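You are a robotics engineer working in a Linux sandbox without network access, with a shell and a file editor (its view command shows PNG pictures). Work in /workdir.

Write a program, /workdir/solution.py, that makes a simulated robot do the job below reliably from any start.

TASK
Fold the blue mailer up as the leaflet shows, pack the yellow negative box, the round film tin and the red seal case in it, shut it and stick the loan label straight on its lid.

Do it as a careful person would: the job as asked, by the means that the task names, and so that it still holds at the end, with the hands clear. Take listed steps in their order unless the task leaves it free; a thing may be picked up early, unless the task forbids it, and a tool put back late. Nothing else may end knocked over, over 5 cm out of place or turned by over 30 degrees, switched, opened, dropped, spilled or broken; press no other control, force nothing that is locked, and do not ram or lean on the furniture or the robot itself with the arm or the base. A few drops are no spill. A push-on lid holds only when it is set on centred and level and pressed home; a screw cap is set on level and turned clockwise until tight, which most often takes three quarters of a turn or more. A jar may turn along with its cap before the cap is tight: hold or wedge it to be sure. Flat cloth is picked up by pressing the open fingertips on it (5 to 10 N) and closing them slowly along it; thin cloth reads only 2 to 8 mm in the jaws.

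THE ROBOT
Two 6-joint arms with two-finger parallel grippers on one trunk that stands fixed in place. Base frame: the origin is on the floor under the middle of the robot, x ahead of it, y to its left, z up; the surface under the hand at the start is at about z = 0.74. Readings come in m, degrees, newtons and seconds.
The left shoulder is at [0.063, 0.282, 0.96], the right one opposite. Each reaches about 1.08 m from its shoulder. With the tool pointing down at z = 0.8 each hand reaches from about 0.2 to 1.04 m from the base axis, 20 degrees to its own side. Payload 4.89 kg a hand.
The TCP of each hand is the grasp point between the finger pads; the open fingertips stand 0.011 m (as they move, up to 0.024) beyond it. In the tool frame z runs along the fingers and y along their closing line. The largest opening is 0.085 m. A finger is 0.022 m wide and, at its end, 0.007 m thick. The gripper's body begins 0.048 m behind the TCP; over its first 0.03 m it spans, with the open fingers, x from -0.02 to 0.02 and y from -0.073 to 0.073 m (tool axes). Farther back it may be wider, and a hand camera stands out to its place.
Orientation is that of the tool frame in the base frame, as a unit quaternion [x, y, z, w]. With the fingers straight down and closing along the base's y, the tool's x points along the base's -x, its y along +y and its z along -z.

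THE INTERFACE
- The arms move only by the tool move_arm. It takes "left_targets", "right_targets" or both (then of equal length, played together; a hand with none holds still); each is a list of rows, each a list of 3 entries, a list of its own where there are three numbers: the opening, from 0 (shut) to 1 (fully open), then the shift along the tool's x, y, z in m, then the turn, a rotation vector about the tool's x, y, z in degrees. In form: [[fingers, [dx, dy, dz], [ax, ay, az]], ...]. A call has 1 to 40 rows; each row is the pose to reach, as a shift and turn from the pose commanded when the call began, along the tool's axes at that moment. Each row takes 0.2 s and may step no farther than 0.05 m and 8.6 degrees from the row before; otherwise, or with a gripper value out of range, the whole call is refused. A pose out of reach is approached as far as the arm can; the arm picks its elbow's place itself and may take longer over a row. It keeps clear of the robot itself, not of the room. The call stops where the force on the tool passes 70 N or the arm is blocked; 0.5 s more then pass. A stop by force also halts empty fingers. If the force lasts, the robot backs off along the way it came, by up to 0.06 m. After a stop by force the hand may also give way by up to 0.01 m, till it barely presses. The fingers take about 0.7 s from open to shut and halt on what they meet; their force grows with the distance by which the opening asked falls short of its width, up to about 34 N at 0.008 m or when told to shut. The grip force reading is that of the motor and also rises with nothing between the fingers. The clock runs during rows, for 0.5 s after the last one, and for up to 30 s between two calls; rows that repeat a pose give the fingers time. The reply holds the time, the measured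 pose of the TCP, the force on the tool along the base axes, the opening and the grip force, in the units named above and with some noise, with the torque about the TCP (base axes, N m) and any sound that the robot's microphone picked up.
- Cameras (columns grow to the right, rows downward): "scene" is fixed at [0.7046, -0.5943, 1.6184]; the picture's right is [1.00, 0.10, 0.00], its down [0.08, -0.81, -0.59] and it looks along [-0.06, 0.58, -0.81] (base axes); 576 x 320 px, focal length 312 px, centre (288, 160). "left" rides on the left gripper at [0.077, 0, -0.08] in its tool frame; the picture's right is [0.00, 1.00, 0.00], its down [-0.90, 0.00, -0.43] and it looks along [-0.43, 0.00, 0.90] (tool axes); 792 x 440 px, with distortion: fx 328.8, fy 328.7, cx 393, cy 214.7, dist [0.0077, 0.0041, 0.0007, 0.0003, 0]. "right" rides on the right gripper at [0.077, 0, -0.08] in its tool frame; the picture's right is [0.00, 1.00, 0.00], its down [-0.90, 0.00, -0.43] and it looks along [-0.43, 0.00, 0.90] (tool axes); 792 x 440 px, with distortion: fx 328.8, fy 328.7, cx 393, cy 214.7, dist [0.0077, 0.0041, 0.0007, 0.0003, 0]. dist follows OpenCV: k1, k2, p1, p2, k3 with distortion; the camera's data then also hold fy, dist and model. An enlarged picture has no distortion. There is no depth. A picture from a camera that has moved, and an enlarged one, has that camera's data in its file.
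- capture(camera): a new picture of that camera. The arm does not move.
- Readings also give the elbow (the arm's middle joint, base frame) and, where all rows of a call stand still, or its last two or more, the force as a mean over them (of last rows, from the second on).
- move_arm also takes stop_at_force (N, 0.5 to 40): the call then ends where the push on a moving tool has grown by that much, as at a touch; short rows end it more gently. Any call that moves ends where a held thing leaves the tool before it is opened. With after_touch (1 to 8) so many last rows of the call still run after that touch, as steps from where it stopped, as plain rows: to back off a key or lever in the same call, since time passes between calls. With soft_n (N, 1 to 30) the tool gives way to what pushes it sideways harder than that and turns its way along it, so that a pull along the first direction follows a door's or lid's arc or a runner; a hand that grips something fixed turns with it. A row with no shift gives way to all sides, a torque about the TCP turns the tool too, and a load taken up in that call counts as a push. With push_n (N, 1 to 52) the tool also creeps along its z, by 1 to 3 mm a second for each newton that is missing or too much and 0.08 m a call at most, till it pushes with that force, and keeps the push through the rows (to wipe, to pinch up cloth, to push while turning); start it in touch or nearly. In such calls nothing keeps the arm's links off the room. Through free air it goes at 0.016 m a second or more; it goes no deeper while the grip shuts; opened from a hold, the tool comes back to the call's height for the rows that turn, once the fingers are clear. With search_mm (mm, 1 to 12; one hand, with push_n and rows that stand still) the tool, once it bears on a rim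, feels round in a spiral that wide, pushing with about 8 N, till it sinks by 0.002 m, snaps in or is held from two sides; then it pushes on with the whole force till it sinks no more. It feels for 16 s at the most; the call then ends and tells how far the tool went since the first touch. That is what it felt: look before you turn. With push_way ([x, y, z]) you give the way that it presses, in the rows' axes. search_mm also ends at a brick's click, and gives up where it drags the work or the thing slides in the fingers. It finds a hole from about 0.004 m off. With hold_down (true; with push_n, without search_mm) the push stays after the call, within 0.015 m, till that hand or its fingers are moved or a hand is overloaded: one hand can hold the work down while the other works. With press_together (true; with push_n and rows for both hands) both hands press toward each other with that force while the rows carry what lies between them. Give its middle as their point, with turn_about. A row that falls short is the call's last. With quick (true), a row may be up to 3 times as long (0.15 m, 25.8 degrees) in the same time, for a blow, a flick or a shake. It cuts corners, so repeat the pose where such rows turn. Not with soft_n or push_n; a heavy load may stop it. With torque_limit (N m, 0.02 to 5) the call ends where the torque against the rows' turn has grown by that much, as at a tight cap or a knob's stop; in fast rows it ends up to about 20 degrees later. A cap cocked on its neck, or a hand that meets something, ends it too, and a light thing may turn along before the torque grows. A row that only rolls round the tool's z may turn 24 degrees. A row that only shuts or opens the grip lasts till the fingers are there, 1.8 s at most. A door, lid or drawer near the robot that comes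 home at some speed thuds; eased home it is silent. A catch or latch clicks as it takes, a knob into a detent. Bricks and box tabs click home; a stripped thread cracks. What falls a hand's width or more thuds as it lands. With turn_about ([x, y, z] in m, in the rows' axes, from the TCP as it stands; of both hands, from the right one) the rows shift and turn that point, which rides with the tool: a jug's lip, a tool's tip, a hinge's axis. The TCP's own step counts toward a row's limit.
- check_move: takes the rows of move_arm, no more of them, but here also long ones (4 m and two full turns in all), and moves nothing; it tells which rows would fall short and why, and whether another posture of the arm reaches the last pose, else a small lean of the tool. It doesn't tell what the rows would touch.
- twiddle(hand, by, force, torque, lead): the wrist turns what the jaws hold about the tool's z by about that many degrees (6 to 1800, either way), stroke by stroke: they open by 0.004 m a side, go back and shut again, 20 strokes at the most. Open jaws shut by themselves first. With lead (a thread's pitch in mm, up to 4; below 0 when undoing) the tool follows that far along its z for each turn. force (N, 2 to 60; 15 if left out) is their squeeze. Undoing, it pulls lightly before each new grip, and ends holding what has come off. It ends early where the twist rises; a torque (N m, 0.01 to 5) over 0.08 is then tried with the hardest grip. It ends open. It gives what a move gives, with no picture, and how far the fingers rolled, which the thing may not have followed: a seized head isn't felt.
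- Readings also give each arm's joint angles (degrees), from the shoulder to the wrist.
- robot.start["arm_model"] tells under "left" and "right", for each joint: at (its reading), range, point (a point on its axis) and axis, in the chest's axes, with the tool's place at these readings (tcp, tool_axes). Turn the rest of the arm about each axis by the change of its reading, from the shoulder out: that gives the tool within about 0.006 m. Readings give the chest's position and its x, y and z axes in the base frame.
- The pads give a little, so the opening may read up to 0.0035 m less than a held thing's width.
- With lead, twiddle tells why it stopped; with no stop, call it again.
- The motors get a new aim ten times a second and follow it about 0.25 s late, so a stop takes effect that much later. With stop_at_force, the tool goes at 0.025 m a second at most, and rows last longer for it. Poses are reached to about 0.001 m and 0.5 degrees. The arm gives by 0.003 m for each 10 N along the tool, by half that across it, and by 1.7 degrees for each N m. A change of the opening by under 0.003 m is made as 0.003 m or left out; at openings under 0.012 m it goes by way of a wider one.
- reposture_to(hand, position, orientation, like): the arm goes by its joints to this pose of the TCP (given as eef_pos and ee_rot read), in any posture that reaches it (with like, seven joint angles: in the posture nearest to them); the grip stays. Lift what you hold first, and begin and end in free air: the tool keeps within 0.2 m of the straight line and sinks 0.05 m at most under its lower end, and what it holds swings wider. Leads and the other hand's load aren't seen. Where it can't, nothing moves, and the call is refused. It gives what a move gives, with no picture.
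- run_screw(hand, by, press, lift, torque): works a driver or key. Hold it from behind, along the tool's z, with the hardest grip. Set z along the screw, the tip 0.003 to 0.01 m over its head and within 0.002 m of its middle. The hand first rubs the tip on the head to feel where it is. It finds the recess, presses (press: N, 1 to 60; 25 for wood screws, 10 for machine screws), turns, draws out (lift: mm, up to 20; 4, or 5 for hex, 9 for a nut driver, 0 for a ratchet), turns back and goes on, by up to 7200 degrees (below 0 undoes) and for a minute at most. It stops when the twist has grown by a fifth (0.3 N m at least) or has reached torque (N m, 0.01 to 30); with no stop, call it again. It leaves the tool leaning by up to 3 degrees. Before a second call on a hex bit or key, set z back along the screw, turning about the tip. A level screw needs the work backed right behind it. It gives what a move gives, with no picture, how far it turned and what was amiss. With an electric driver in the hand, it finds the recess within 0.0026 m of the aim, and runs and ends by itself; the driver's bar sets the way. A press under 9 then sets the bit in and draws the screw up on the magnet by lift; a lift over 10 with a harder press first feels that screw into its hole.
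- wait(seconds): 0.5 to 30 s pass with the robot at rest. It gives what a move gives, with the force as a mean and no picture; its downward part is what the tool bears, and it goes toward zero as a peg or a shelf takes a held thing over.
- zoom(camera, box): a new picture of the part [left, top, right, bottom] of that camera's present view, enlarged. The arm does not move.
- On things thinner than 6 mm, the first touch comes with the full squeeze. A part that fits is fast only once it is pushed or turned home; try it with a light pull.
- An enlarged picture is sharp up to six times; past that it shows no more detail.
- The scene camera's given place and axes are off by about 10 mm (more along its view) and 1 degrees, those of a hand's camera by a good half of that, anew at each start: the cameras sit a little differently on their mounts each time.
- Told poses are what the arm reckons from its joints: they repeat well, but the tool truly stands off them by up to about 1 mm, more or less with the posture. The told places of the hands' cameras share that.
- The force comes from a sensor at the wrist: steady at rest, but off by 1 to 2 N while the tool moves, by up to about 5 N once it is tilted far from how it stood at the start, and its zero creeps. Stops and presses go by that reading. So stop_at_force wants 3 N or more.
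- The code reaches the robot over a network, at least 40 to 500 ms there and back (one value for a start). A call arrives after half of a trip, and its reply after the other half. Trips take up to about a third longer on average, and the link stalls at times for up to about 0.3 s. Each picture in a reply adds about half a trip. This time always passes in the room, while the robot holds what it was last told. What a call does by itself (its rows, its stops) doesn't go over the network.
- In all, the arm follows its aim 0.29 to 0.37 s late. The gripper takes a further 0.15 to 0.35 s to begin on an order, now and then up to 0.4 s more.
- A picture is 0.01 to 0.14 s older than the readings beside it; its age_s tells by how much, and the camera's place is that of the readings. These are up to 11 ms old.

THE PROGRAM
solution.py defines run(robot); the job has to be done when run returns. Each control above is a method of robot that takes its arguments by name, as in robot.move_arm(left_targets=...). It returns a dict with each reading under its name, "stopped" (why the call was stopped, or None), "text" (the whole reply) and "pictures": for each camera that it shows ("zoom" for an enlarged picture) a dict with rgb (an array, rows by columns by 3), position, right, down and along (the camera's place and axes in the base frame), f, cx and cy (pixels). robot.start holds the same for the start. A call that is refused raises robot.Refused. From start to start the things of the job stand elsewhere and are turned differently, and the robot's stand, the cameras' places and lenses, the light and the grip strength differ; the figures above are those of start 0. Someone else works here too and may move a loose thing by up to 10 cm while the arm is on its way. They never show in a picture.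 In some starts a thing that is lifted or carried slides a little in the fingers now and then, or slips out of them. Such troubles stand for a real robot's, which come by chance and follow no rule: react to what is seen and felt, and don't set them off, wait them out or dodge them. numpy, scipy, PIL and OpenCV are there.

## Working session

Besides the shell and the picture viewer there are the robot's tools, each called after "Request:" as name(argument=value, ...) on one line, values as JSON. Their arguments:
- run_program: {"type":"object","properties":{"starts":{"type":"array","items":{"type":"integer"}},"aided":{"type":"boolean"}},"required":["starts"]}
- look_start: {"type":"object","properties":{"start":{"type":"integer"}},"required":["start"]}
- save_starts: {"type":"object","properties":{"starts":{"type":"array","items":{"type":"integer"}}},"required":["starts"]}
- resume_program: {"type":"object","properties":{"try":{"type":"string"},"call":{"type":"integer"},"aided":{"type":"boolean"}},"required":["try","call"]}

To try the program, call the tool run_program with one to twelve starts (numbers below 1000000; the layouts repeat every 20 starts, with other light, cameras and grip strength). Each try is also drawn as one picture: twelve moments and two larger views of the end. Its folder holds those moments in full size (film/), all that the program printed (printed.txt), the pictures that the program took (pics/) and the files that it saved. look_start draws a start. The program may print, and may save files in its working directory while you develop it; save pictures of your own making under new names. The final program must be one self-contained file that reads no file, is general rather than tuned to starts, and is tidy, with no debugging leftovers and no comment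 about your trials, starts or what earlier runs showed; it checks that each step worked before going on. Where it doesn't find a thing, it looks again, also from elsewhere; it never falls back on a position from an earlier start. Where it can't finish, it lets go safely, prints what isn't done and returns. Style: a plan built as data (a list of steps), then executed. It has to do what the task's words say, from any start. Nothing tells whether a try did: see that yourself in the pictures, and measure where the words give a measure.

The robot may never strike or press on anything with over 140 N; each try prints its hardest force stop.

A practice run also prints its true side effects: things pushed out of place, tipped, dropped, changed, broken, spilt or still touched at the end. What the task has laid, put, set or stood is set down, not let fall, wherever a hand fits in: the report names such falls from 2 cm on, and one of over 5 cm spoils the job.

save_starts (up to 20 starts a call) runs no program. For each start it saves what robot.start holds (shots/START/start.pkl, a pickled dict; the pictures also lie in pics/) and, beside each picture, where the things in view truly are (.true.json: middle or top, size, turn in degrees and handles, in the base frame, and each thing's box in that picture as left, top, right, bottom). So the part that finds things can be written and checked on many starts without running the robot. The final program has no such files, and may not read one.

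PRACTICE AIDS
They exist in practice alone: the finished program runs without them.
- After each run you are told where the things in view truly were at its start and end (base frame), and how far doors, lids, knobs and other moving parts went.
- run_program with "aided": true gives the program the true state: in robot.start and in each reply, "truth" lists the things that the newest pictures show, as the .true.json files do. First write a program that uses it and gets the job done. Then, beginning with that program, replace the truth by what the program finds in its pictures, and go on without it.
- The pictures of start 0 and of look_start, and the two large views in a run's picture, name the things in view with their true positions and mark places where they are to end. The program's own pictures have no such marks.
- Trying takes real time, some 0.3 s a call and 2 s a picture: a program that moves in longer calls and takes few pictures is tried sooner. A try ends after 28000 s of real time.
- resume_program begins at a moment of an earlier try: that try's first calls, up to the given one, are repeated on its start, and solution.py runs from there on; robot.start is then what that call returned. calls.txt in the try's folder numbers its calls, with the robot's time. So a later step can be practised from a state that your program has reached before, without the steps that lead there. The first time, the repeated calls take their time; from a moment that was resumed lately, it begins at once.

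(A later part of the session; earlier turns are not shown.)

```bash
cd /workdir && cat src/1_geometry.py src/2_rig.py
```

```text
"""Folds the blue mailer, packs three things in it, shuts it and sticks the loan label on its lid.

Lengths are in mm, angles in degrees, forces in N. The mailer's frame has its origin on the table under the middle of
its floor, X toward the lid, Y to the left and Z up. A pose is that of a hand's TCP, with the opening of its fingers.
"""
import copy
import math
import re
from collections import namedtuple
from functools import partial

import cv2
import numpy as np
from scipy.optimize import least_squares
from scipy.spatial.transform import Rotation

# ---------------------------------------------------------------------------------------------------------- geometry

HANDS = ('left', 'right')
TABLE = 740.
FULL_OPENING = 85.
UP = np.array([0., 0., 1.])
DOWN = np.diag([-1., 1., -1.])

Pose = namedtuple('Pose', 'p R g')


class Hitch(Exception):
    """Something did not go as planned; the step may be tried again after a new look."""


def vec(*parts):
    return np.array(parts, float)


def cos(angle):
    return math.cos(math.radians(angle))


def sin(angle):
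    return math.sin(math.radians(angle))


def wrap(angle, period=360):
    return (angle + period / 2) % period - period / 2


def turn_y(angle):
    return np.array([[cos(angle), 0, sin(angle)], [0, 1, 0], [-sin(angle), 0, cos(angle)]])


def turn_z(angle):
    return np.array([[cos(angle), -sin(angle), 0], [sin(angle), cos(angle), 0], [0, 0, 1]])


def lean(toward, by, camera=180):
    """The tool pointing down with its camera on the bearing `camera`, then tipped `by` to the bearing `toward`."""
    return turn_z(toward) @ turn_y(by) @ turn_z(camera - 180 - toward) @ DOWN


def tip_length(g):
    return float(np.interp(g, [0, .25, .5, .75, 1], [23.6, 23.6, 22, 17.6, 10.6]))


def tip_corners(g, sides=(-1, 1)):
    """The corners of the fingertips along the tool's axes, from the point midway between the tips."""
    return np.array([(x, side * (FULL_OPENING / 2 * g + y), z)
                     for x in (-11, 11) for side in sides for y, z in ((0, 0), (4.5, 0), (10, -6))])


def tip_at(point, R, g=0., across=0.):
    """The pose that brings the point between the fingertips, or one `across` along the closing line, to `point`."""
    return Pose(vec(*point) - R @ vec(0, across, tip_length(g)), R, g)


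def pad_at(point, R, g, way):
    """The pose that brings the tip of the pad that lies toward `way` to `point`."""
    return tip_at(point, R, g, np.sign(R[:, 1] @ way) * FULL_OPENING / 2 * g)


def against(point, R, normal=UP, g=0.):
    """The pose in which the fingertips just touch, at `point`, a surface with that normal."""
    return tip_at(vec(*point) + normal * (tip_corners(g) @ R.T @ -normal).max(), R, g)


def one_against(point, R, normal, g, way):
    """Like `against`, for the one finger that lies toward `way`."""
    side = np.sign(R[:, 1] @ way)
    across = side * (FULL_OPENING / 2 * g + 2.25)
    corners = tip_corners(g, [side]) - vec(0, across, 0)
    return tip_at(point + normal * (corners @ R.T @ -normal).max(), R, g, across)


def shifted(pose, by, g=None):
    return Pose(pose.p + by, pose.R, pose.g if g is None else g)


def looking(point, distance, camera=180, slant=0):
    """The pose in which a hand's camera looks at `point` from the bearing `camera`, `slant` off the vertical."""
    R = turn_z(camera - 180) @ DOWN @ turn_y(25.5 - slant)
    return Pose(vec(*point) - R @ (distance * vec(-.43, 0, .903) + vec(77, 0, -80)), R, 1.)


class Frame:
    """A level frame in the room. With `mirror` its Y runs to the right, so that poses serve for either side."""

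    def __init__(self, x, y, yaw, z=TABLE, mirror=False):
        self.origin, self.yaw, self.mirror = vec(x, y, z), yaw, mirror
        self.flip = np.diag([1., -1. if mirror else 1., 1.])
        self.R = turn_z(yaw) @ self.flip

    def __call__(self, item):
        """A point, points, a pose or a list of poses, from this frame into the robot's."""
        if isinstance(item, Pose):
            return Pose(self(item.p), self.R @ item.R @ self.flip, item.g)
        if isinstance(item, list):
            return [self(part) for part in item]
        return self.origin + np.asarray(item) @ self.R.T

    def local(self, item):
        if isinstance(item, Pose):
            return Pose(self.local(item.p), self.R.T @ item.R @ self.flip, item.g)
        return (np.asarray(item) - self.origin) @ self.R


class Prism:
    """A convex outline drawn out from z = 0 to `height`. `bare(a, b)` tells sides that lack the faces' colour."""

    def __init__(self, outline, height, bare=lambda a, b: False):
        start = np.array(outline, float)
        if cv2.contourArea(np.float32(start), oriented=True) < 0:
            start = start[::-1]
        end = np.roll(start, -1, 0)
        lengths = np.linalg.norm(end - start, axis=1)
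        along = np.c_[(end - start) / lengths[:, None], 0 * lengths]
        self.sides = len(start)
        self.corners = np.array([(*point, z) for z in (0, height) for point in start])
        self.normals = np.vstack([np.cross(along, UP), -UP, UP])
        self.offsets = np.r_[(self.normals[:-2, :2] * start).sum(1), 0, height]
        self.coloured = np.array([not bare(a, b) for a, b in zip(start, end)] + [True, True])
        marks = [((*(a + (b - a) * (k + .5) / count), z), way)
                 for a, b, way, count in zip(start, end, along, np.ceil(lengths / 6).astype(int))
                 for k in range(count) for z in (0, height)]
        self.marks, self.tangents = (np.array(part) for part in zip(*marks))


def rectangle(length, width):
    return [(x * length / 2, y * width / 2) for x, y in ((-1, -1), (1, -1), (1, 1), (-1, 1))]


# -------------------------------------------------------------------------------------------------------- the mailer

BOARD = 3.
RIM = 66.
FLOOR = rectangle(123, 217)
Panel = namedtuple('Panel', 'parent hinge outward outline')


def blank():
    """The panels of the flat mailer; each hangs by a crease on its parent. L and R name those of the two sides."""
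    def both(half):
        return half + [(x, -y) for x, y in half[::-1]]

    panels = {
        'floor': Panel(None, None, None, both([(-61.5, 108.3), (61.5, 108.3)])),
        'front': Panel('floor', (-61.5, 0), (-1, 0), both([(-124.3, 104.7), (-61.5, 104.7)])),
        'back': Panel('floor', (61.5, 0), (1, 0), both([(61.5, 104.7), (124.5, 104.7)])),
        'lid': Panel('back', (124.5, 0), (1, 0), both([(124.5, 97.3), (244, 97.3)])),
        'flap': Panel('lid', (244, 0), (1, 0), both([(244, 92.5), (282, 92.5), (295, 86), (300, 73)]))}
    ear = [(66, 104.7), (66, 159.5), (69, 162.4), (106.5, 162.4), (119.7, 138), (122.4, 104.7)]
    for side, sign in (('L', 1), ('R', -1)):
        for name, parent, outline in (
                ('front ear', 'front', [(-x, y) for x, y in ear]),
                ('back ear', 'back', ear),
                ('outer', 'floor', [(-62.5, 108.3), (-62.5, 171.4), (62.5, 171.4), (62.5, 108.3)]),
                ('top', side + 'outer', [(-58.7, 171.4), (-58.7, 178), (58.7, 178), (58.7, 171.4)]),
                ('inner', side + 'top', [(-58.4, 178), (-55.8, 239.8), (55.8, 239.8), (58.4, 178)]),
                ('wing', 'lid', [(127, 97.3), (129, 109), (139, 123.5), (157, 139), (178, 151), (218, 151), (237, 97.3)])):
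            panels[side + name] = Panel(parent, (0, sign * outline[0][1]), (0, sign), [(x, sign * y) for x, y in outline])
    return panels


PANELS = blank()


def panel_prism(name):
    creases = [panel for other, panel in PANELS.items() if panel.parent and name in (other, panel.parent)]

    def cut(a, b):
        return not any(max(abs((end - crease.hinge) @ crease.outward) for end in (a, b)) < .1 for crease in creases)
    return Prism(PANELS[name].outline, BOARD, cut)


PRISMS = {name: panel_prism(name) for name in PANELS}


def folded(bends, R=np.eye(3), t=np.zeros(3)):
    """Where each panel lies, as (R, t), when the creases are bent by the given angles and the floor lies at (R, t)."""
    places = {'floor': (R, t)}
    for name, (parent, hinge, outward, _) in PANELS.items():
        if parent:
            base, shift = places[parent]
            angle, out, pivot = bends.get(name, 0), vec(*outward, 0), vec(*hinge, BOARD / 2)
            swing = np.outer(UP, out) - np.outer(out, UP)
            turn = np.eye(3) + sin(angle) * swing + (1 - cos(angle)) * swing @ swing
            places[name] = base @ turn, base @ (pivot - turn @ pivot) + shift
    return places


def spot(name, point, bends):
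    """Where a point of the flat blank is once it is folded, and the normal of that panel's outer face."""
    R, t = folded(bends)[name]
    return R @ vec(*point) + t, -R[:, 2]


def pushing(name, x, y, R, bends):
    """The pose in which the shut fingers touch a panel's outer face."""
    point, normal = spot(name, (x, y, 0), bends)
    return against(point, R, normal)


# -------------------------------------------------------------------------------------------------------------- arms

class Rig:
    """Both arms. It keeps each hand's aim, so that paths can be given as poses in the robot's frame."""

    GIVE = 2.3  # N for each mm that an arm gives

    def __init__(self, robot):
        self.robot, self.reply, self.clicked = robot, robot.start, False
        self.aim = {hand: self.measured(hand, min(1., self.width(hand) / FULL_OPENING)) for hand in HANDS}

    def measured(self, hand, g=None):
        return Pose(1000 * vec(*self.reply[hand + '_eef_pos']), Rotation.from_quat(self.reply[hand + '_ee_rot']).as_matrix(),
                    self.aim[hand].g if g is None else g)

    def width(self, hand):
        return 1000 * self.reply[hand + '_width']

    def grip(self, hand):
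        return self.reply[hand + '_grasp_force']

    def force(self, hand):
        return vec(*self.reply[hand + '_wrist_force'])

    def rows(self, paths, step):
        """Cuts paths that are played together into rows no longer than `step`; a shorter path waits at its end."""
        rows = {hand: [self.aim[hand]] for hand in paths}
        for k in range(max(map(len, paths.values()))):
            legs = {hand: (rows[hand][-1], path[min(k, len(path) - 1)]) for hand, path in paths.items()}
            spins = {hand: Rotation.from_matrix(a.R.T @ b.R).as_rotvec() for hand, (a, b) in legs.items()}
            count = max(math.ceil(max(np.linalg.norm(b.p - a.p) / step, np.degrees(np.linalg.norm(spins[hand])) / 7.5, .1)
                                  - 1e-6) for hand, (a, b) in legs.items())
            for hand, (a, b) in legs.items():
                rows[hand] += [Pose(a.p + (b.p - a.p) * t, a.R @ Rotation.from_rotvec(spins[hand] * t).as_matrix(), b.g)
                               for t in np.arange(1, count + 1) / count]
        return {hand: poses[1:] for hand, poses in rows.items()}

    def targets(self, hand, poses):
        origin, axes, _ = self.aim[hand]
        return [[float(g), (axes.T @ (p - origin) / 1000).tolist(), Rotation.from_matrix(axes.T @ R).as_rotvec(True).tolist()]
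                for p, R, g in poses]

    def reaches(self, hand, poses):
        return 'fall short' not in self.robot.check_move(**{hand + '_targets': self.targets(hand, poses)})['text']

    def play(self, paths, step=40, settle=0, carrying=False, **options):
        """Moves along the paths; gives None, or why the move was cut short."""
        rows = self.rows({hand: path if isinstance(path, list) else [path] for hand, path in paths.items()}, step)
        rows = {hand: poses + poses[-1:] * settle for hand, poses in rows.items()}
        while any(rows.values()):
            count = 1
            while count < min(40, *map(len, rows.values())) and all(
                    np.trace(self.aim[hand].R.T @ poses[count].R) > -.85 for hand, poses in rows.items()):
                count += 1
            self.reply = self.robot.move_arm(
                **{hand + '_targets': self.targets(hand, poses[:count]) for hand, poses in rows.items()}, **options)
            text = self.reply['text']
            self.clicked |= 'click' in text
            why = self.reply['stopped'] or next((line for line in text.splitlines() if 'out of reach' in line), None)
            for hand, poses in rows.items():
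                self.aim[hand] = self.measured(hand, poses[count - 1].g) if why or 'push_n' in options else poses[count - 1]
            if why and (carrying or 'left the tool' not in why):
                return why
            if why:
                row = int(re.search(r'row (\d+)', why).group(1))
                rows = self.rows({hand: poses[row - 1:] for hand, poses in rows.items()}, step)
            else:
                rows = {hand: poses[count:] for hand, poses in rows.items()}
        return None

    def go(self, paths, limit=None, **how):
        """Moves along the paths, and never pushes harder than `limit`."""
        why = self.play(paths, **how, **({'stop_at_force': limit} if limit else {}))
        if why:
            raise Hitch(why)

    def glide(self, paths, **how):
        """A move that ends in free air, where the hands stand at their aims."""
        self.go(paths, settle=1, **how)
        for hand in paths:
            self.aim[hand] = self.measured(hand)

    def unwind(self, hand, pose):
        """Goes to a pose by the joints, in a posture like that of the start."""
        self.reply = self.robot.reposture_to(hand=hand, position=(pose.p / 1000).tolist(), like=self.robot.start[hand + '_joint angles'],
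                                             orientation=Rotation.from_matrix(pose.R).as_quat().tolist())
        self.aim[hand] = self.measured(hand)

    def feel(self, hand, way, step=2, force=4, **how):
        """Moves by `way` at most, till the hand touches something; gives its pose there."""
        why = self.play({hand: shifted(self.aim[hand], way)}, step, stop_at_force=force, **how)
        if not why or 'as much as was asked' not in why:
            raise Hitch(why or 'felt nothing where something should be')
        return self.aim[hand]

    def bear(self, hand, force):
        """Presses down with that force, and keeps it up until the hand is moved."""
        pose = self.aim[hand]
        self.go({hand: pose}, settle=7, push_n=force, push_way=(pose.R.T @ -UP).tolist(), hold_down=True)
        self.aim[hand] = shifted(self.aim[hand], -UP * force / self.GIVE)

    def rise(self, hand, height, step=12, **how):
        self.glide({hand: shifted(self.aim[hand], height * UP)}, step=step, **how)

    def fingers(self, hand, g, **how):
        self.go({hand: self.aim[hand]._replace(g=g)}, settle=3, **how)


class Work:
    """Work at the mailer. Its poses are written for the right hand, with the left one helping; side 'L' mirrors them."""

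    def __init__(self, job, side='R'):
        self.job, self.rig, self.side = job, job.rig, side
        self.hand, self.helper = HANDS if side == 'L' else HANDS[::-1]
        self.frame, self.way_out = job.mailer.frame(mirror=side == 'L'), None

    def bend(self, name):
        bends = self.job.mailer.bends
        return bends[name] if name in bends else bends[self.side + name]

    def paths(self, path, helper):
        return {hand: self.frame(way) for hand, way in ((self.hand, path), (self.helper, helper)) if way is not None}

    def go(self, path=None, helper=None, **how):
        self.rig.go(self.paths(path, helper), **how)

    def glide(self, path=None, helper=None, **how):
        self.rig.glide(self.paths(path, helper), **how)

    def feel(self, way, **how):
        return self.frame.local(self.rig.feel(self.hand, self.frame.R @ way, **how))

    def hold(self, pose, force=30, approach=(-25, 25, 90)):
        """The helper comes down on the mailer at `pose` and holds it there."""
        self.way_out = [shifted(pose, 12 * UP), shifted(pose, vec(*approach))]
        self.glide(helper=self.way_out[1])
        self.job.confirm(self.helper)
        self.glide(helper=[shifted(pose, vec(*approach) * 20 / approach[2]), shifted(pose, 6 * UP)], step=20)
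        self.rig.feel(self.helper, -18 * UP)
        self.rig.bear(self.helper, force)

    def dwell(self, seconds):
        """A crease that is held bent for a while springs back less."""
        if seconds:
            self.job.robot.wait(seconds=seconds)

    def release(self):
        self.glide(helper=self.way_out, step=15)
```

```bash
cd /workdir && cat src/3_sight.py
```

```text
# ------------------------------------------------------------------------------------------------------------- sight

class View:
    """A hand camera's picture, freed of distortion. `clear` leaves out the fingers, unless what they hold is wanted."""

    def __init__(self, hand, picture, opening, mount, holding=False):
        self.hand = hand
        self.focal = vec(picture['f'], picture.get('fy', picture['f']))
        self.centre = vec(picture['cx'], picture['cy']) - .5
        lens = np.array([[self.focal[0], 0, self.centre[0]], [0, self.focal[1], self.centre[1]], [0, 0, 1]])
        rows, columns = picture['rgb'].shape[:2]
        u, v = cv2.initUndistortRectifyMap(lens, vec(*picture.get('dist', [0] * 5)), None, lens, (columns, rows), cv2.CV_32F)
        self.rgb = cv2.remap(np.float32(picture['rgb']), u, v, cv2.INTER_LINEAR, borderMode=cv2.BORDER_REPLICATE)
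        self.told = 1000 * vec(*picture['position']), np.array([picture[k] for k in ('right', 'down', 'along')], float)
        self.remount(mount)
        x, y = np.meshgrid(abs(np.arange(columns) - self.centre[0]), np.arange(rows) - self.centre[1])
        x, y = x / self.focal[0], y / self.focal[1] - .12
        self.clear = (y < 0) | (x > .47 + 1.4 * y) | ((x < .25 * opening - .03) & (y < .48)) | holding
        self.clear &= (u > 3) & (u < columns - 4) & (v > 3) & (v < rows - 4)

    def remount(self, mount):
        """Corrects the told place of the camera by a shift and a turn along its own axes."""
        position, axes = self.told
        self.position = position + mount[:3] @ axes
        self.axes = Rotation.from_rotvec(np.radians(mount[3:])).as_matrix() @ axes

    def project(self, points):
        local = (points - self.position) @ self.axes.T
        return self.centre + self.focal * local[..., :2] / np.maximum(local[..., 2:], 20)

    def through(self, *windows):
        """The same view, clear only where it looks through all of these convex outlines."""
        view = copy.copy(self)
        for window in windows:
            within = cv2.fillConvexPoly(np.zeros(self.clear.shape, np.uint8), np.int32(self.project(window).round()), 1)
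            view.clear = view.clear & (within > 0)
        return view

    def rays(self, pixels):
        return np.c_[(pixels - self.centre) / self.focal, np.ones(len(pixels))] @ self.axes


def sample(image, pixels):
    pixels = np.float32(pixels)
    return cv2.remap(np.float32(image), pixels[..., 0], pixels[..., 1], cv2.INTER_LINEAR)


def first_met(view, pixels, solids):
    """For each pixel: whether it should show the colour of the solids, and the depth of what it shows."""
    rays = view.rays(pixels)
    depth, coloured = np.full(len(rays), np.inf), np.zeros(len(rays), bool)
    for prism, R, t in solids:
        slope = rays @ R @ prism.normals.T
        crossing = (prism.offsets - prism.normals @ ((view.position - t) @ R)) / np.where(slope == 0, 1e-9, slope)
        entry = np.where(slope < 0, crossing, -np.inf)
        near = entry.max(1)
        met = (near > 0) & (near < np.where(slope < 0, np.inf, crossing).min(1)) & (near < depth)
        depth[met], coloured[met] = near[met], prism.coloured[entry[met].argmax(1)]
    return coloured, depth


Edges = namedtuple('Edges', 'solid marks normals found expected')


def find_edges(view, colour, solids, reach):
    """Finds, within `reach` pixels, the visible borders of the solids' colour, which is where `colour` is above 0."""
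    solid = np.concatenate([[k] * len(prism.marks) for k, (prism, _, _) in enumerate(solids)])
    marks = np.vstack([prism.marks for prism, _, _ in solids])
    points = np.vstack([prism.marks @ R.T + t for prism, R, t in solids])
    pixels = view.project(points)
    along = view.project(points + np.vstack([prism.tangents @ R.T for prism, R, _ in solids])) - pixels
    along /= np.linalg.norm(along, axis=1, keepdims=True) + 1e-9
    normals = along[:, ::-1] * [1, -1]
    shown, depth = first_met(view, np.vstack([pixels + k * normals for k in (-1.2, -.1, .1, 1.2)]), solids)
    shown, depth = shown.reshape(4, -1), depth.reshape(4, -1)[1:3].min(0)
    border = (shown[0] == shown[1]) & (shown[1] != shown[2]) & (shown[2] == shown[3])
    border &= abs(depth - (points - view.position) @ view.axes[2]) < 2
    border &= sample(view.clear, pixels[None])[0] > .99
    normals[shown[2]] *= -1
    solid, marks, pixels, along, normals = (part[border] for part in (solid, marks, pixels, along, normals))
    if not border.any():
        return Edges(solid, marks, normals, pixels, 0)
    steps = np.arange(-reach - 2, reach + 2.1, .5)
    line = pixels[:, None] + steps[:, None] * normals[:, None]
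    profile = sum(sample(colour, line + k * along[:, None]) for k in (-1.3, 0, 1.3)) / 3
    drop = profile[:, 2:-6] - profile[:, 6:-2]
    inside, outside = profile[:, :-8], np.minimum(profile[:, 6:-2], profile[:, 8:])
    worth = drop * (inside > 3) * (outside < .4 * inside) * (1 - .5 * (steps[4:-4] / reach) ** 2)
    rows, best = np.arange(len(pixels)), worth.argmax(1).clip(1, drop.shape[1] - 2)
    before, peak, after = (drop[rows, best + k] for k in (-1, 0, 1))
    offset = steps[4:-4][best] + .5 * ((before - after) / np.minimum(2 * (before - 2 * peak + after), -1e-6)).clip(-1, 1)
    good = worth[rows, best] > 6
    return Edges(solid[good], marks[good], normals[good], (pixels + offset[:, None] * normals)[good], len(pixels))


def fit_edges(views, colours, model, values, spreads, reaches=(8, 4, 2.5, 2.5)):
    """Adjusts `values` so that the solids `model(values)` meet the colour's borders in the views.

    Gives the values and the share of the expected border that was met.
    """
    first = values = vec(*values)
    for reach in reaches:
        edges = [find_edges(view, colour, model(values), reach) for view, colour in zip(views, colours)]

        def misses(trial):
            _, R, t = zip(*model(trial))
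            R, t = np.array(R), np.array(t)
            return np.concatenate([
                ((view.project(np.einsum('nij,nj->ni', R[e.solid], e.marks) + t[e.solid]) - e.found) * e.normals).sum(1)
                for view, e in zip(views, edges)])

        def cost(trial):
            miss = misses(trial) / (reach / 4)
            return np.r_[np.sign(miss) * np.sqrt(np.log1p(miss ** 2)) * reach / 4, (trial - first) / spreads]
        values = least_squares(cost, values, max_nfev=12, ftol=1e-3).x
    return values, (abs(misses(values)) < 1.2).sum() / max(1, sum(e.expected for e in edges))


def drawn(view, solids):
    """The picture, 1 for their colour and 0 for the rest, that the solids should give."""
    image = np.zeros(view.clear.shape, np.float32)
    placed = [(prism, prism.corners @ R.T + t, (view.position - t) @ R) for prism, R, t in solids]
    for prism, corners, eye in sorted(placed, key=lambda entry: entry[1][:, 2].mean()):
        pixels, n = np.int32(view.project(corners) * 8), prism.sides
        for k in np.flatnonzero(prism.normals @ eye > prism.offsets)[::-1]:
            face = pixels[[k, (k + 1) % n, (k + 1) % n + n, k + n]] if k < n else pixels[(k - n) * n:][:n]
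            cv2.fillConvexPoly(image, face, float(prism.coloured[k]), shift=3)
    return image


def match(views, evidence, shapes, around, radius, yaws, cell):
    """Where on the level of `around` a pattern best fits; gives (x, y, yaw) and a score of 1 at most.

    `evidence(view)` runs from -1 to 1. `shapes` are convex outlines, each with the evidence it asks for, one over the other.
    """
    half = int(max(np.linalg.norm(outline, axis=1).max() for outline, _ in shapes) / cell) + 1
    ticks = np.arange(-(radius // cell) - half, radius // cell + half + 1) * cell
    x, y = np.meshgrid(around[0] + ticks, around[1] + ticks, indexing='ij')
    level = np.dstack([x, y, 0 * x + around[2]])
    seen = sum(sample(evidence(view) * view.clear, view.project(level)) for view in views)
    count = sum(sample(view.clear, view.project(level)) for view in views)
    seen, count = seen / np.maximum(count, 1), np.minimum(count, 1)
    best = None, 0
    for yaw in yaws:
        pattern = np.zeros((2 * half + 1,) * 2, np.float32)
        for outline, weight in shapes:
            corners = (np.array(outline) @ turn_z(yaw)[:2, :2].T)[:, ::-1] / cell + half
            cv2.fillConvexPoly(pattern, np.int32(corners * 8), weight, shift=3)
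        pattern /= abs(pattern).sum()
        scores = cv2.matchTemplate(seen, pattern, cv2.TM_CCORR)
        scores /= np.maximum(cv2.matchTemplate(count, abs(pattern), cv2.TM_CCORR), .6) ** .7
        row, column = np.unravel_index(scores.argmax(), scores.shape)
        if scores[row, column] > best[1]:
            best = vec(x[row + half, 0], y[0, column + half], yaw), scores[row, column]
    return best


# ------------------------------------------------------------------------------------------------- seeing the mailer

GOOD_FIT = .6


def blue(view):
    return view.rgb[..., 2] - 1.25 * view.rgb[..., 0]


def blue_evidence(view):
    """1 where the picture shows the mailer's blue, -1 where it shows anything else, its cut edges included."""
    smooth = cv2.GaussianBlur(view.rgb, (0, 0), .6)
    hue = (smooth[..., 2] - smooth[..., 0]) / (np.minimum(smooth.sum(-1), 260) + 10)
    level = np.maximum(cv2.dilate(hue, np.ones((7, 7))), .27)
    return np.clip((hue / level - .525) / .175, -1, 1)


class Mailer:
    """Where the mailer stands and how far its creases are bent."""

    PLACE = ('x', 'y', 'yaw')

    def __init__(self, place, bends):
        self.place, self.bends = vec(*place), dict(bends)
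        self.bends.update({side + part: 90. for side in 'LR' if self.rolled(side) for part in ('top', 'inner')})

    def __getitem__(self, key):
        return self.bends[key] if key in self.bends else self.place[self.PLACE.index(key)]

    def changed(self, changes):
        return Mailer([changes.get(key, self[key]) for key in self.PLACE],
                      {name: changes.get(name, bend) for name, bend in self.bends.items()})

    def frame(self, mirror=False):
        return Frame(*self.place, mirror=mirror)

    def rolled(self, side):
        """An outer wall only stays upright when the inner one is rolled over the ears."""
        return self[side + 'outer'] > 82

    def showing(self):
        """The panels that aren't shut away under others."""
        return [name for name in PANELS if not ('ear' in name and self.rolled(name[0]))
                and not ('wing' in name and self['lid'] > 80)]

    def solids(self, names=None):
        frame = self.frame()
        places = folded(self.bends, frame.R, frame.origin)
        return [(PRISMS[name], *places[name]) for name in names or self.showing()]


def find_blank(views):
    shapes = [(panel.outline, 1.) for panel in PANELS.values()]
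    place, score = match(views, blue_evidence, shapes, (620, 0, TABLE), 400, range(-180, 180, 3), 5)
    return Mailer(place, {name: 0. for name in PANELS if name != 'floor'}) if score > .5 else None


def calibrate(views, mailer):
    """Fits both cameras' mounts together with the flat mailer's place; gives the mailer, the mounts and the fit."""
    def mounts(values):
        return {'left': values[3:9], 'right': values[9:15]}

    def model(values):
        for view in views:
            view.remount(mounts(values)[view.hand])
        return Mailer(values[:3], mailer.bends).solids()
    spreads = vec(50, 50, 20, *[4, 4, 8, .6, .6, .6] * 2)
    values, fit = fit_edges(views, [blue(view) for view in views], model, np.r_[mailer.place, np.zeros(12)], spreads,
                            (20, 12, 8, 4, 2.5, 2.5))
    return Mailer(values[:3], mailer.bends), mounts(values), fit


def track(views, before, expected):
    """The mailer as the views show it, after a step that should have brought about `expected`; and the fit."""
    colours = [blue(view) for view in views]
    weights = [blue_evidence(view) * view.clear for view in views]

    def cover(mailer):
        solids = mailer.solids()
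        return sum(float(np.vdot(drawn(view, solids), weight)) for view, weight in zip(views, weights))

    def scan(mailer, ways, amounts):
        """The best of the changes along `ways`; of equal ones, the smallest."""
        options = [(mailer.changed({key: mailer[key] + way * amount for key, way in ways.items()}), amount)
                   for amount in amounts]
        return max(options, key=lambda option: cover(option[0]) - .5 * abs(option[1]))[0]

    def polish(mailer):
        names = mailer.showing()
        keys = [*Mailer.PLACE, *names[1:]]
        spreads = vec(*(10 if key in Mailer.PLACE or key in expected else 3 for key in keys))
        values, fit = fit_edges(views, colours, lambda trial: mailer.changed(dict(zip(keys, trial))).solids(names),
                                [mailer[key] for key in keys], spreads, (6, 3, 2.5))
        return mailer.changed(dict(zip(keys, values))), fit

    def bend(mailer, names, stride):
        """Scans those creases, each alone and against the next one on, over their whole range or only nearby."""
        for name in [name for name in PANELS if name in names]:
            whole = np.r_[0, np.arange(-60, 125, 6) - mailer[name]]
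            mailer = scan(mailer, {name: 1}, whole if stride == 6 else stride * np.arange(-4, 5))
            for child, panel in PANELS.items():
                if child in names and panel.parent == name and panel.outward == PANELS[name].outward:
                    mailer = scan(mailer, {name: 1, child: -1}, stride * np.arange(-4, 5))
        return mailer

    def settle(mailer, strides, loose):
        for stride in strides:
            for key in Mailer.PLACE:
                mailer = scan(mailer, {key: .5 if key == 'yaw' else 1}, stride * np.arange(-3, 4))
        return polish(bend(bend(mailer, loose, 6), {*loose, 'back', 'lid', 'flap'}, 1.5))

    def best(*results):
        return max(results, key=lambda result: result[1] * max(cover(result[0]), 1))

    starts = [before.changed(expected), before] if expected else [before]
    mailer, fit = best(*(settle(start, (4, 2), expected) for start in starts))
    if fit < .82:
        mailer, fit = best((mailer, fit), settle(mailer, (2,), {'back', 'lid', 'flap', *expected}), settle(starts[0], (4, 2), ()))
    if fit < GOOD_FIT:
        mailer, fit = best((mailer, fit), *(settle(start, (30, 20, 12, 8, 4, 2), expected) for start in starts))
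    return mailer, fit


# ----------------------------------------------------------------------------------------------- seeing other things

def channels(view):
    return np.moveaxis(view.rgb, -1, 0)


def yellow(view):
    r, g, b = channels(view)
    return np.minimum(r, g) - 1.6 * b - 8


def red(view):
    r, g, b = channels(view)
    return r - 1.5 * np.maximum(g, b) - 5


def green(view):
    r, g, b = channels(view)
    return g - 1.08 * np.maximum(r, b) - 1


def silver(view):
    return np.minimum(view.rgb.min(-1) - .76 * view.rgb.max(-1), .3 * (view.rgb.max(-1) - 70))


def pale(view):
    """In the mailer the tin mirrors the blue, yet it stays far paler."""
    r, g, b = channels(view)
    return np.minimum(r - .45 * b, b - .6 * r)


def bright(view):
    white = view.rgb[..., 2]
    return white - .7 * np.maximum(cv2.dilate(cv2.blur(white, (3, 3)), np.ones((25, 25))), 70)


def paper(view):
    r, g, b = channels(view)
    return np.minimum(np.minimum(b - .76 * r, r - .76 * b), .5 * bright(view))


def circle(diameter):
    return [(diameter / 2 * cos(angle), diameter / 2 * sin(angle)) for angle in range(0, 360, 15)]


def plate(length, width, ring):
    """The pattern of a rectangle of one colour on a ground of another."""
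    return [(rectangle(length + 2 * ring, width + 2 * ring), -1.), (rectangle(length, width), 1.)]


def labelled(length, width, sticker):
    """The pattern of a coloured thing with a white sticker."""
    return [(rectangle(length + 8, width + 8), -.5), (rectangle(length, width), 1.), (sticker, -.9)]


# A thing is found by the pattern of its colour, and then placed exactly by the outline of its bright part.
Look = namedtuple('Look', 'colour shapes bright_part yaws')
HALF_TURN = range(-90, 90, 5)
YELLOW_BOX = Look(yellow, labelled(105, 48, rectangle(80, 30)), rectangle(80, 29.5), HALF_TURN)
RED_CASE = Look(red, labelled(70, 46, rectangle(54, 28)), rectangle(54, 28.5), HALF_TURN)
TIN = Look(silver, [(circle(74), -1.), (circle(56), 1.)], circle(56), [0])
PACKED_TIN = Look(pale, [(circle(72), -.4), (circle(56), 1.)], None, [0])
FELT = Look(green, plate(130, 228, 15) + [(rectangle(90, 228), .15)], None, HALF_TURN)
LABEL = Look(paper, plate(92, 114, 16), rectangle(92, 114), HALF_TURN)
FEEDER_TOP = TABLE + 75


def locate(views, look, around, radius, least=.45):
    """A thing whose top is level with `around`, as a frame on the middle of that top; None if it isn't there."""
    def evidence(view):
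        return np.tanh(look.colour(view) / (.02 * view.rgb.sum(-1) + 2))
    place, score = match(views, evidence, look.shapes, around, radius, look.yaws, 2)
    if score < least:
        return None
    if look.bright_part:
        prism = Prism(look.bright_part, .1)
        place, _ = fit_edges(views, [bright(view) for view in views],
                             lambda trial: [(prism, turn_z(trial[2]), vec(*trial[:2], around[2]))], place, vec(5, 5, 5))
    return Frame(*place, around[2])


def locate_label(views, around, radius):
    """The label on its feeder; its X runs from its free edge toward the feeder's dark top."""
    label = locate(views, LABEL, around, radius)
    if label:
        patch = np.dstack(np.meshgrid(np.arange(54, 86, 4), np.arange(-40, 41, 8), [0]))

        def warmth(yaw):
            pixels = views[0].project(Frame(*label.origin[:2], yaw, around[2])(patch))
            return np.median(sample(views[0].rgb[..., 0] - views[0].rgb[..., 2], pixels))
        label = Frame(*label.origin[:2], wrap(min(label.yaw, label.yaw + 180, key=warmth)), around[2])
    return label
```

```bash
cd /workdir && cat src/4_job.py src/6_plan.py dev/tail.py
```

```text
# ------------------------------------------------------------------------------------------- what is known of the job

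PARKED = looking((-20, 0, 60), 440, 270, 38)
LOOKOUTS = ((640, 330), (760, 300), (500, 330), (640, 480), (640, 80))


class Job:
    """The arms, the cameras and all that they have found."""

    def __init__(self, robot):
        self.robot, self.rig = robot, Rig(robot)
        self.mounts = {hand: np.zeros(6) for hand in HANDS}
        self.mailer = self.tray = self.feeder = self.thing = self.depth = None
        self.views, self.finished, self.tries, self.doubted = [], set(), 0, False

    def view(self, hand, holding=False):
        picture = self.robot.capture(camera=hand)['pictures'][hand]
        return View(hand, picture, self.rig.width(hand) / FULL_OPENING, self.mounts[hand], holding)

    def park(self):
        """Both hands go up beside the mailer, from where their cameras see all of it."""
        x, y, yaw = self.mailer.place
        poses = {hand: Frame(x, y, np.clip(yaw, -15, 15), mirror=hand == 'left')(PARKED) for hand in HANDS}
        try:
            self.rig.glide(poses)
        except Hitch:
            self.retreat()
            for hand, pose in poses.items():
                self.rig.unwind(hand, pose)
            self.rig.glide(poses)

    def look(self, expected):
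        """Finds the mailer anew, after a step that should have left its place and creases as in `expected`."""
        for _ in range(2):
            self.park()
            self.views = [self.view(hand) for hand in HANDS]
            before = self.mailer
            self.mailer, fit = track(self.views, before, expected)
            if fit >= GOOD_FIT and np.linalg.norm(self.mailer.place - before.place) < 150:
                return
        raise Hitch('the mailer is not to be made out')

    def in_place(self, hand):
        """Whether that hand's camera shows the mailer where it was last seen."""
        view = self.view(hand)
        seen = ((blue_evidence(view) > .5) & (blue(view) > 18) & view.clear)[::8, ::8]
        _, depth = first_met(view, 8. * np.argwhere(np.ones_like(seen))[:, ::-1], self.mailer.solids())
        expected = cv2.dilate(np.uint8(depth < np.inf).reshape(seen.shape), np.ones((5, 5))) > 0
        return (seen & ~expected).sum() < .04 * seen.sum() + 25

    def confirm(self, hand):
        """A glance just before a hand comes down. The full look that follows a doubt settles it."""
        self.doubted = not self.doubted and not self.in_place(hand)
        if self.doubted:
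            raise Hitch('the mailer has been moved')

    def search(self, hand, finder, height, last=None):
        """Looks for a thing where it was last seen and then all over that hand's side, and then from straight above."""
        sign = 1 if hand == 'left' else -1
        spots = [(x, sign * y) for x, y in LOOKOUTS]
        for x, y in ([last.origin[:2]] if last else []) + spots:
            found = Frame(x, y, 0, height)
            for distance, radius in ((430, 260), (330, 60)):
                self.rig.glide({hand: looking(found.origin, distance, 180 - 50 * sign, 8)})
                found = finder([self.view(hand)], found.origin, radius)
                if not found:
                    break
            else:
                return found
        raise Hitch('a thing is not to be found')

    def obstacles(self):
        """What stands beside the mailer, as (frame, middle, half size, height)."""
        found = (self.tray, (0, 0), (76, 126), 24), (self.feeder, (24, 0), (70, 60), 76), (self.thing, (0, 0), (60, 45), 24)
        return [obstacle for obstacle in found if obstacle[0]]

    def retreat(self):
        """Lets go of the mailer and lifts the hands clear."""
        for hand in HANDS:
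            if self.rig.width(hand) > 1.5 and self.rig.grip(hand) > 5:
                self.rig.play({hand: self.rig.aim[hand]._replace(g=min(1., self.rig.width(hand) / FULL_OPENING + .2))}, settle=4)
        for hand in sorted(HANDS, key=lambda hand: -self.rig.aim[hand].p[2]) * 2:
            pose = self.rig.measured(hand)
            if pose.p[2] < TABLE + 250:
                back = shifted(pose, -25 * pose.R[:, 2])
                self.rig.play({hand: [back, shifted(back, (TABLE + 275 - back.p[2]) * UP)]}, step=15)


def survey(job):
    """Finds the flat mailer, the tray and the label, and checks the cameras' mounts against the mailer's outline.

    Where they stand also tells over what range of x the table is sure to be there and free.
    """
    job.mounts = {hand: np.zeros(6) for hand in HANDS}
    x = (640, 520, 760)[job.tries % 3]
    job.rig.glide({'left': looking((x, 210, TABLE), 500, 180, 5), 'right': looking((x, -210, TABLE), 500, 180, 5)})
    views = [job.view(hand) for hand in HANDS]
    job.mailer = find_blank(views)
    if not job.mailer:
        raise Hitch('the mailer is not to be found')
    job.park()
    mailer, mounts, fit = calibrate(views + [job.view(hand) for hand in HANDS], job.mailer)
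    if fit < .7:
        job.mailer = None
        raise Hitch('the pictures of the mailer disagree')
    job.mailer, job.mounts = mailer, mounts
    job.tray = job.search('left', lambda views, *where: locate(views, FELT, *where), TABLE + 5)
    job.feeder = job.search('right', locate_label, FEEDER_TOP)
    standing = (mailer.frame(), FLOOR), (job.tray, rectangle(150, 250))
    job.depth = (min(frame(vec(*corner, 0))[0] for frame, corners in standing for corner in corners),
                 mailer.frame()(low_points(mailer))[:, 0].max())
    job.finished.add('survey')


# ------------------------------------------------------------------------------------------------------- making room

# What a step needs: the points that the hands sweep, the greatest X that they work at, and the least and greatest x.
Room = namedtuple('Room', 'swept farthest xs')
ARM_BASES = np.array([(60, 420), (60, -420)])
REACH = 880
ON_FLOOR = against((-8, 55, BOARD), lean(90, 20, 90))
ON_RIM = tip_at((10, 114, RIM + 2), lean(90, 18, 90))
HOLDERS = [(x, y, 60) for x in (-32, 16) for y in (-195, 195)]  # the cameras of hands that bear on the mailer


def low_points(mailer):
    """The mailer's outline, once as low as the tray and once as low as the feeder."""
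    places = folded(mailer.bends)
    points = np.vstack([np.vstack([PRISMS[name].corners, PRISMS[name].marks]) @ R.T + t for name, (R, t) in places.items()])
    points = points[np.argsort(-np.hypot(points[:, 0], points[:, 1]))]
    layers = [points[points[:, 2] < height] for height in (32, 84)]
    return np.unique(np.vstack([layer[np.unique(np.degrees(np.arctan2(layer[:, 1], layer[:, 0])) // 3, return_index=True)[1]]
                                for layer in layers]), axis=0)


def set_out(places, points):
    """The x and y in the room of points of the mailer's frame, for each of many places of the mailer."""
    places, points = np.float32(places), np.float32(points)
    turn = np.radians(places[:, 2:])
    return (places[:, :1] + np.cos(turn) * points[:, 0] - np.sin(turn) * points[:, 1],
            places[:, 1:2] + np.sin(turn) * points[:, 0] + np.cos(turn) * points[:, 1])


def clearance(job, places, points):
    least = np.full(len(places), 100.)
    for frame, middle, half, height in job.obstacles():
        seen = np.c_[frame.local(np.c_[places[:, :2], 0 * least])[:, :2] - middle, places[:, 2] - frame.yaw]
        along, across = (abs(part) - size for part, size in zip(set_out(seen, points[points[:, 2] < height + 8]), half))
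        least = np.minimum(least, np.maximum(np.maximum(along, across), .707 * (along + across)).min(1, initial=100))
    return least


def lacks(job, places, room):
    """By how much the mailer at these places misses each thing that a step needs; below 0 it has that much to spare."""
    points = np.vstack([low_points(job.mailer), HOLDERS, np.reshape(room.swept, (-1, 3))])
    x, y = set_out(places, [*FLOOR, (room.farthest, 50), (room.farthest, -50)])
    reach = np.hypot(x[:, 4:] - ARM_BASES[:, 0], y[:, 4:] - ARM_BASES[:, 1]).min(1)
    return np.array([3 - clearance(job, places, points), job.depth[0] - 20 - x[:, :4].min(1), x[:, 4] - job.depth[1] + 20,
                     reach - REACH + 8 * job.tries, room.xs[0] - places[:, 0], places[:, 0] - room.xs[1], 4 * (abs(places[:, 2]) - 15)])


def best_place(job, rooms):
    """A place that the mailer can be dragged straight to, which suits the first of `rooms` and if possible the later ones."""
    now = job.mailer.place
    grid = np.meshgrid(np.arange(*rooms[0].xs, 8.) + 5, np.arange(-220, 240, 5.), np.arange(-12, 13, 4.))
    places = np.stack(grid, -1).reshape(-1, 3)
    lack = lacks(job, places, rooms[0])
    cost = (20 * (lack + 4).clip(0) + 3 * (lack + 14).clip(0)).sum(0)
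    cost += abs(places[:, 2]) + .05 * abs(places[:, 0] - 580) + .03 * np.linalg.norm(places - now, axis=1)
    order = np.argsort(cost)[:2000]
    places, cost = places[order], cost[order]
    for room in rooms[1:]:
        cost += np.minimum((lacks(job, places, room) + 6).clip(0).sum(0), 25)
    points = np.vstack([low_points(job.mailer), HOLDERS])
    free = min(clearance(job, now[None], points)[0], 5)
    for share in np.linspace(.1, 1, 10):
        cost += 30 * (free - clearance(job, now + share * (places - now), points)).clip(0)
    return places[cost.argmin()]


def dragging(mailer, side):
    """Where a finger bears to drag the mailer: far out, or it would not turn it. The pose is that of the left side."""
    if 8 < mailer[side + 'outer'] and not mailer.rolled(side):
        return ON_FLOOR
    return tip_at((-8, 105, RIM) if mailer.rolled(side) else (-8, 145, BOARD), lean(90, 0, 90))


def drag(job, goal):
    """Slides the mailer over the table under two fingers; they go a little farther, since they creep on the card."""
    rig, start = job.rig, job.mailer.place
    goal = start + 1.08 * (goal - start)
    poses = {hand: dragging(job.mailer, side) for hand, side in zip(HANDS, 'LR')}

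    def both(places, *offsets):
        return {hand: [Frame(*place, mirror=hand == 'right')(shifted(pose, vec(*offset))) for place in places for offset in offsets]
                for hand, pose in poses.items()}
    rig.glide(both([start], (-25, 15, 90)))
    job.confirm('left')
    rig.glide(both([start], (-5, 3, 20), (0, 0, 6)), step=20)
    for hand, pose in poses.items():
        poses[hand] = shifted(pose, (rig.feel(hand, -14 * UP).p[2] - TABLE - pose.p[2]) * UP)
    rig.go(both([start], (0, 0, -4)), settle=1)
    rig.go(both(np.linspace(start, goal, 9)[1:], (0, 0, -4)), step=10, settle=1)
    rig.glide(both([goal], (0, 0, 12), (-25, 15, 90)), step=20)


def make_room(job, rooms):
    last = np.inf
    for _ in range(4):
        place = job.mailer.place
        if lacks(job, place[None], rooms[0]).max() <= 0 or np.linalg.norm(place - last) < 3:
            return
        goal, last = best_place(job, rooms), place
        if np.linalg.norm(goal - place) < 5:
            return
        drag(job, goal)
        job.look(dict(zip(Mailer.PLACE, goal)))


# -------------------------------------------------------------------------------------------------------------- plan

def ground(side, *areas):
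    """Points that fill areas beside the mailer, each given as (least x, greatest x, reach, height)."""
    return [(x, y if side == 'L' else -y, z) for low, high, reach, z in areas
            for x in np.linspace(low, high, 2 + (high - low) // 45) for y in range(reach, 130, -20)]


def ear_room(side):
    return Room(ground(side, (-110, 10, 232, 60), (10, 170, 266, 45), (-110, 160, 172, 0)), 150, (500, 700))


def roll_room(side):
    return Room(ground(side, (-16, 16, 266, 0), (-22, 22, 308, 75)), 150, (500, 700))


WALL_ROOM = Room([], 242, (500, 700))
PACK_ROOM = Room(ground('L', (-20, 130, 195, 0)), 150, (500, 700))
FRONT_ROOM = Room([], 150, (500, 700))
LABEL_ROOM = Room([], 70, (570, 700))


def bent(ease, **least):
    """Whether creases are bent that far at least; after each further try, `ease` less will do."""
    return lambda job: all(job.mailer[name] >= angle - ease * max(0, job.tries - 1) for name, angle in least.items())


def squared(job):
    slack = 1.5 * max(0, job.tries - 1)
    return all(UPRIGHT - slack < job.mailer[name] < 90.5 + slack for name in SQUARE) and job.mailer['lid'] > -8 - slack


def locked(side, job):
    return side + 'tabs' in job.finished and job.mailer.rolled(side)


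def stowed(item, job):
    """A thing that has slipped into the mailer is taken up and set down anew, unless the fingers can't get at it."""
    place = packed(job, item)
    return place is not None and (item.name in job.finished or abs(place[2]) > 20 or job.tries > 3)


def slid(item, job):
    """Where a thing can't be slid aside, there is height enough to set the next one on it."""
    place = packed(job, item)
    return place is None or job.tries > 2 or not -5 < place[1] * np.sign(item.end) < abs(item.end) - 6


def label_straight(job):
    error = label_on_lid(job, job.views)
    return error is not None and abs(error[2]) < 5 and abs(error[0]) < 13 and abs(error[1]) < 22


# A step is tried till it is done; `expected` is how it should leave the creases.
Step = namedtuple('Step', 'name do done room expected')
PLAN = [
    Step('find the mailer, the tray and the label', survey, lambda job: 'survey' in job.finished, None, {}),
    Step('fold the back wall up', fold_back, bent(4, back=82), WALL_ROOM,
         {'back': 79, 'lid': -13, 'flap': 25, 'Lback ear': -25, 'Rback ear': -25}),
    Step('fold the front wall up', fold_front, bent(4, front=84), FRONT_ROOM, {'front': 85, 'Lfront ear': -30, 'Rfront ear': -30}),
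    *(Step(f'fold the {name} ears in', partial(fold_ears, side), bent(2, **{side + 'front ear': EAR_IN, side + 'back ear': EAR_IN}),
           ear_room(side), {'front': 80, 'back': 75, side + 'front ear': 88, side + 'back ear': 86})
      for name, side in (('right', 'R'), ('left', 'L'))),
    Step('stand the front and back walls upright', square_walls, squared, WALL_ROOM, {'front': 88, 'back': 88, 'lid': 0}),
    *(Step(f'roll the {name} wall in', partial(roll_side, side), partial(locked, side), roll_room(side),
           {'front': 88, 'back': 88, side + 'outer': 90, side + 'top': 90, side + 'inner': 90})
      for name, side in (('left', 'L'), ('right', 'R'))),
    *(step for item in ITEMS for step in (
        Step(f'pack the {item.name}', partial(pack, item), partial(stowed, item), PACK_ROOM, {}),
        Step(f'slide the {item.name} to its end', partial(slide, item), partial(slid, item), None, {}))[:2 if item.end else 1]),
    *(Step(f'fold the {name} wing in', partial(fold_wing, side), bent(2, **{side + 'wing': 83}), None, {side + 'wing': 90, 'lid': 0})
      for name, side in (('right', 'R'), ('left', 'L'))),
    Step('fold the flap in', fold_flap, bent(3, flap=54), None, {'back': 90, 'lid': 0, 'flap': 63}),
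    Step('shut the lid', shut_lid, bent(0, lid=86), None, {'lid': 91, 'flap': 89}),
    Step('lay the label on the lid', lay_label, lambda job: label_on_lid(job, job.views) is not None, LABEL_ROOM, {}),
    Step('press the label on', press_label, lambda job: 'pressed' in job.finished and label_straight(job), None, {}),
]
TRIES = 5


def carry_out(job, step, later):
    """Tries a step till a look shows that it is done; gives whether it is."""
    job.tries = 0
    while not step.done(job):
        if job.tries == TRIES:
            return False
        try:
            if step.room:
                make_room(job, [step.room] + [other.room for other in later if other.room][:3])
            step.do(job)
        except (Hitch, job.robot.Refused) as hitch:
            print(f'Hitch in "{step.name}": {hitch}')
            job.retreat()
        if job.mailer:
            job.look(step.expected)
        job.tries += 1
    return True


def run(robot):
    job = Job(robot)
    for k, step in enumerate(PLAN):
        try:
            done = carry_out(job, step, PLAN[k + 1:])
        except Exception as trouble:
            print(f'Gave up: {trouble!r}')
            job.retreat()
            done = False
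        if not done:
            print('Not done: ' + '; '.join(step.name for step in PLAN[k:]))
            return
    print('All done.')


# ===================================================================================================== dev harness
import pickle as _pickle, time as _time, traceback as _tb, base64 as _b64, copy as _copy
_LOG, _TXT = [], open('log.txt', 'w')
def _say(*a):
    print(*a, file=_TXT, flush=True)
def _short(n):
    n = n.replace('blue mailer ', '').replace('right ', 'R').replace('left ', 'L').replace('wall top', 'top').replace(' wall', '').replace('lid wing', 'wing').replace('tuck ', '')
    return n
def _true(truth):
    T = {t['name']: t for t in truth or []}
    out = {_short(n): t['now'] for n, t in T.items() if 'now' in t and n.startswith('blue mailer')}
    if 'blue mailer' in T:
        m = T['blue mailer']; out.update(x=m['centre'][0]*1000, y=m['centre'][1]*1000, yaw=wrap(m['yaw']+90))
    return out
class _Proxy:
    def __init__(s, robot, n0):
        s._r, s.start, s.Refused, s.n, s.clock, s.truth, s.fmax = robot, robot.start, robot.Refused, n0, 0, [], 0
    def __getattr__(s, name):
        def call(**k):
            s.n += 1
            r = getattr(s._r, name)(**k)
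            s.clock = r.get('clock', s.clock)
            if name == 'capture':
                s.truth = r.get('truth')
                s.pic = r['pictures'][k['camera']]
            return r
        return call
def _state(job):
    return dict(mounts=job.mounts, mailer=job.mailer and (job.mailer.place, job.mailer.bends), depth=job.depth, finished=set(job.finished),
                aim={h: tuple(p) for h, p in job.rig.aim.items()},
                frames={k: (*v.origin[:2], v.yaw, v.origin[2]) for k, v in vars(job).items() if isinstance(v, Frame)},
                extra={k: v for k, v in vars(job).items() if isinstance(v, (dict, float, int, np.ndarray)) and k != 'mounts'})
_view, _look, _play, _carry, _track = Job.view, Job.look, Rig.play, carry_out, track
def _view2(job, hand, *a, **k):
    v = _view(job, hand, *a, **k); R = job.robot
    v.n, v.truth = R.n, R.truth
    _LOG.append(dict(kind='view', n=R.n, hand=hand, opening=job.rig.width(hand)/FULL_OPENING, mount=job.mounts[hand], a=a, k=k, truth=R.truth,
                     pic={q: w for q, w in R.pic.items() if q != 'rgb'}, jpg=cv2.imencode('.png', np.uint8(R.pic['rgb']))[1], state=_copy.deepcopy(_state(job))))
    return v
def track(views, before, expected, *a, **k):
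    t = _time.process_time()
    m, fit = _track(views, before, expected, *a, **k)
    T = {}
    for v in views: T.update(_true(v.truth))
    _LOG.append(dict(kind='track', ns=[v.n for v in views], before=(before.place, before.bends), expected=expected, true=T, got=(m.place, m.bends), fit=fit))
    keys = [*Mailer.PLACE, *m.showing()[1:]]
    _say(f'  track {[v.n for v in views]} fit {fit:.2f} {_time.process_time()-t:.1f}s', ' '.join(
        f'{q}={m[q]:.0f}' + (f'({T[q]:.0f}!)' if q in T and abs(T[q]-m[q]) > (2 if q in Mailer.PLACE else 4) else '')
        for q in keys if q in Mailer.PLACE or abs(m[q]-before[q]) > 3 or abs(T.get(q, m[q])-m[q]) > 4))
    return m, fit
def _play2(rig, paths, *a, **k):
    n0, start = rig.robot.n, dict(rig.aim)
    why = _play(rig, paths, *a, **k)
    f = {h: np.round(rig.reply[h+'_wrist_force']).astype(int).tolist() for h in paths}
    _LOG.append(dict(kind='play', n=(n0+1, rig.robot.n), paths={h: [tuple(p) for p in (v if isinstance(v, list) else [v])] for h, v in paths.items()},
                     start={h: tuple(p) for h, p in start.items()}, a=a, k=k, why=why, text=rig.reply['text'],
                     measured={h: tuple(rig.measured(h)) for h in HANDS}, step=_STEP[0], mailer=_STEP[1].mailer and (_STEP[1].mailer.place, _STEP[1].mailer.bends)))
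    if _STEP[0] is not None and _STEP[0] >= _TRACE and rig.robot._r.start.get('truth') and min(rig.aim[h].p[2] for h in paths) < TABLE+190:
        r = rig.robot.capture(camera='scene'); _LOG[-1]['truth'] = r.get('truth')
    heard = [l for l in rig.reply['text'].splitlines() if 'heard' in l]
    if (why and 'as much as was asked' not in why) or heard or max(np.linalg.norm(v) for v in f.values()) > 33:
        _say(f'    call {rig.robot.n}', why or '', heard, f, [round(rig.width(h), 1) for h in paths])
    return why
_STEP = [None, None]
_TRACE = 17
def carry_out(job, step, later):
    k = len(PLAN)-len(later)-1
    _STEP[:] = k, job
    _LOG.append(dict(kind='step', k=k, n=job.robot.n, state=_copy.deepcopy(_state(job))))
    _say(f'[{k}] call {job.robot.n} t={job.robot.clock:.0f} {step.name}')
    if _STOP is not None and k >= _STOP:
        raise KeyboardInterrupt
    return _carry(job, step, later)
_print = print
def print(*a, **k):
    _print(*a, **k)
    if 'file' not in k: _say('  >>', f'(call {_STEP[1].robot.n})' if _STEP[1] else '', *a)
Job.view, Rig.play = _view2, _play2
_run, _init = run, Job.__init__
def run(robot):
    global PLAN
    R = _Proxy(robot, _RESUME['n'] if _RESUME else 0)
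    if _RESUME:
        R.start = R.wait(seconds=.5)
        def init(job, robot):
            _init(job, robot); S = _RESUME['state']
            job.mounts, job.depth, job.finished = S['mounts'], S['depth'], S['finished']
            job.mailer = Mailer(*S['mailer'])
            for q, v in S['frames'].items(): setattr(job, q, Frame(*v))
            for q, v in S['extra'].items(): setattr(job, q, v)
            job.rig.aim = {h: Pose(*p) for h, p in S['aim'].items()}
            _STEP[:] = _RESUME['k'], job
            job.look({})
        Job.__init__ = init
        PLAN[:_RESUME['k']] = [step._replace(done=lambda job: True) for step in PLAN[:_RESUME['k']]]
    try:
        _run(R)
    except KeyboardInterrupt:
        pass
    except Exception:
        _say(_tb.format_exc()); _print(_tb.format_exc())
    finally:
        _say(f'end call {R.n} t={R.clock:.0f} cpu={_time.process_time():.0f}')
        _pickle.dump(_LOG, open('log.pkl', 'wb'))
```

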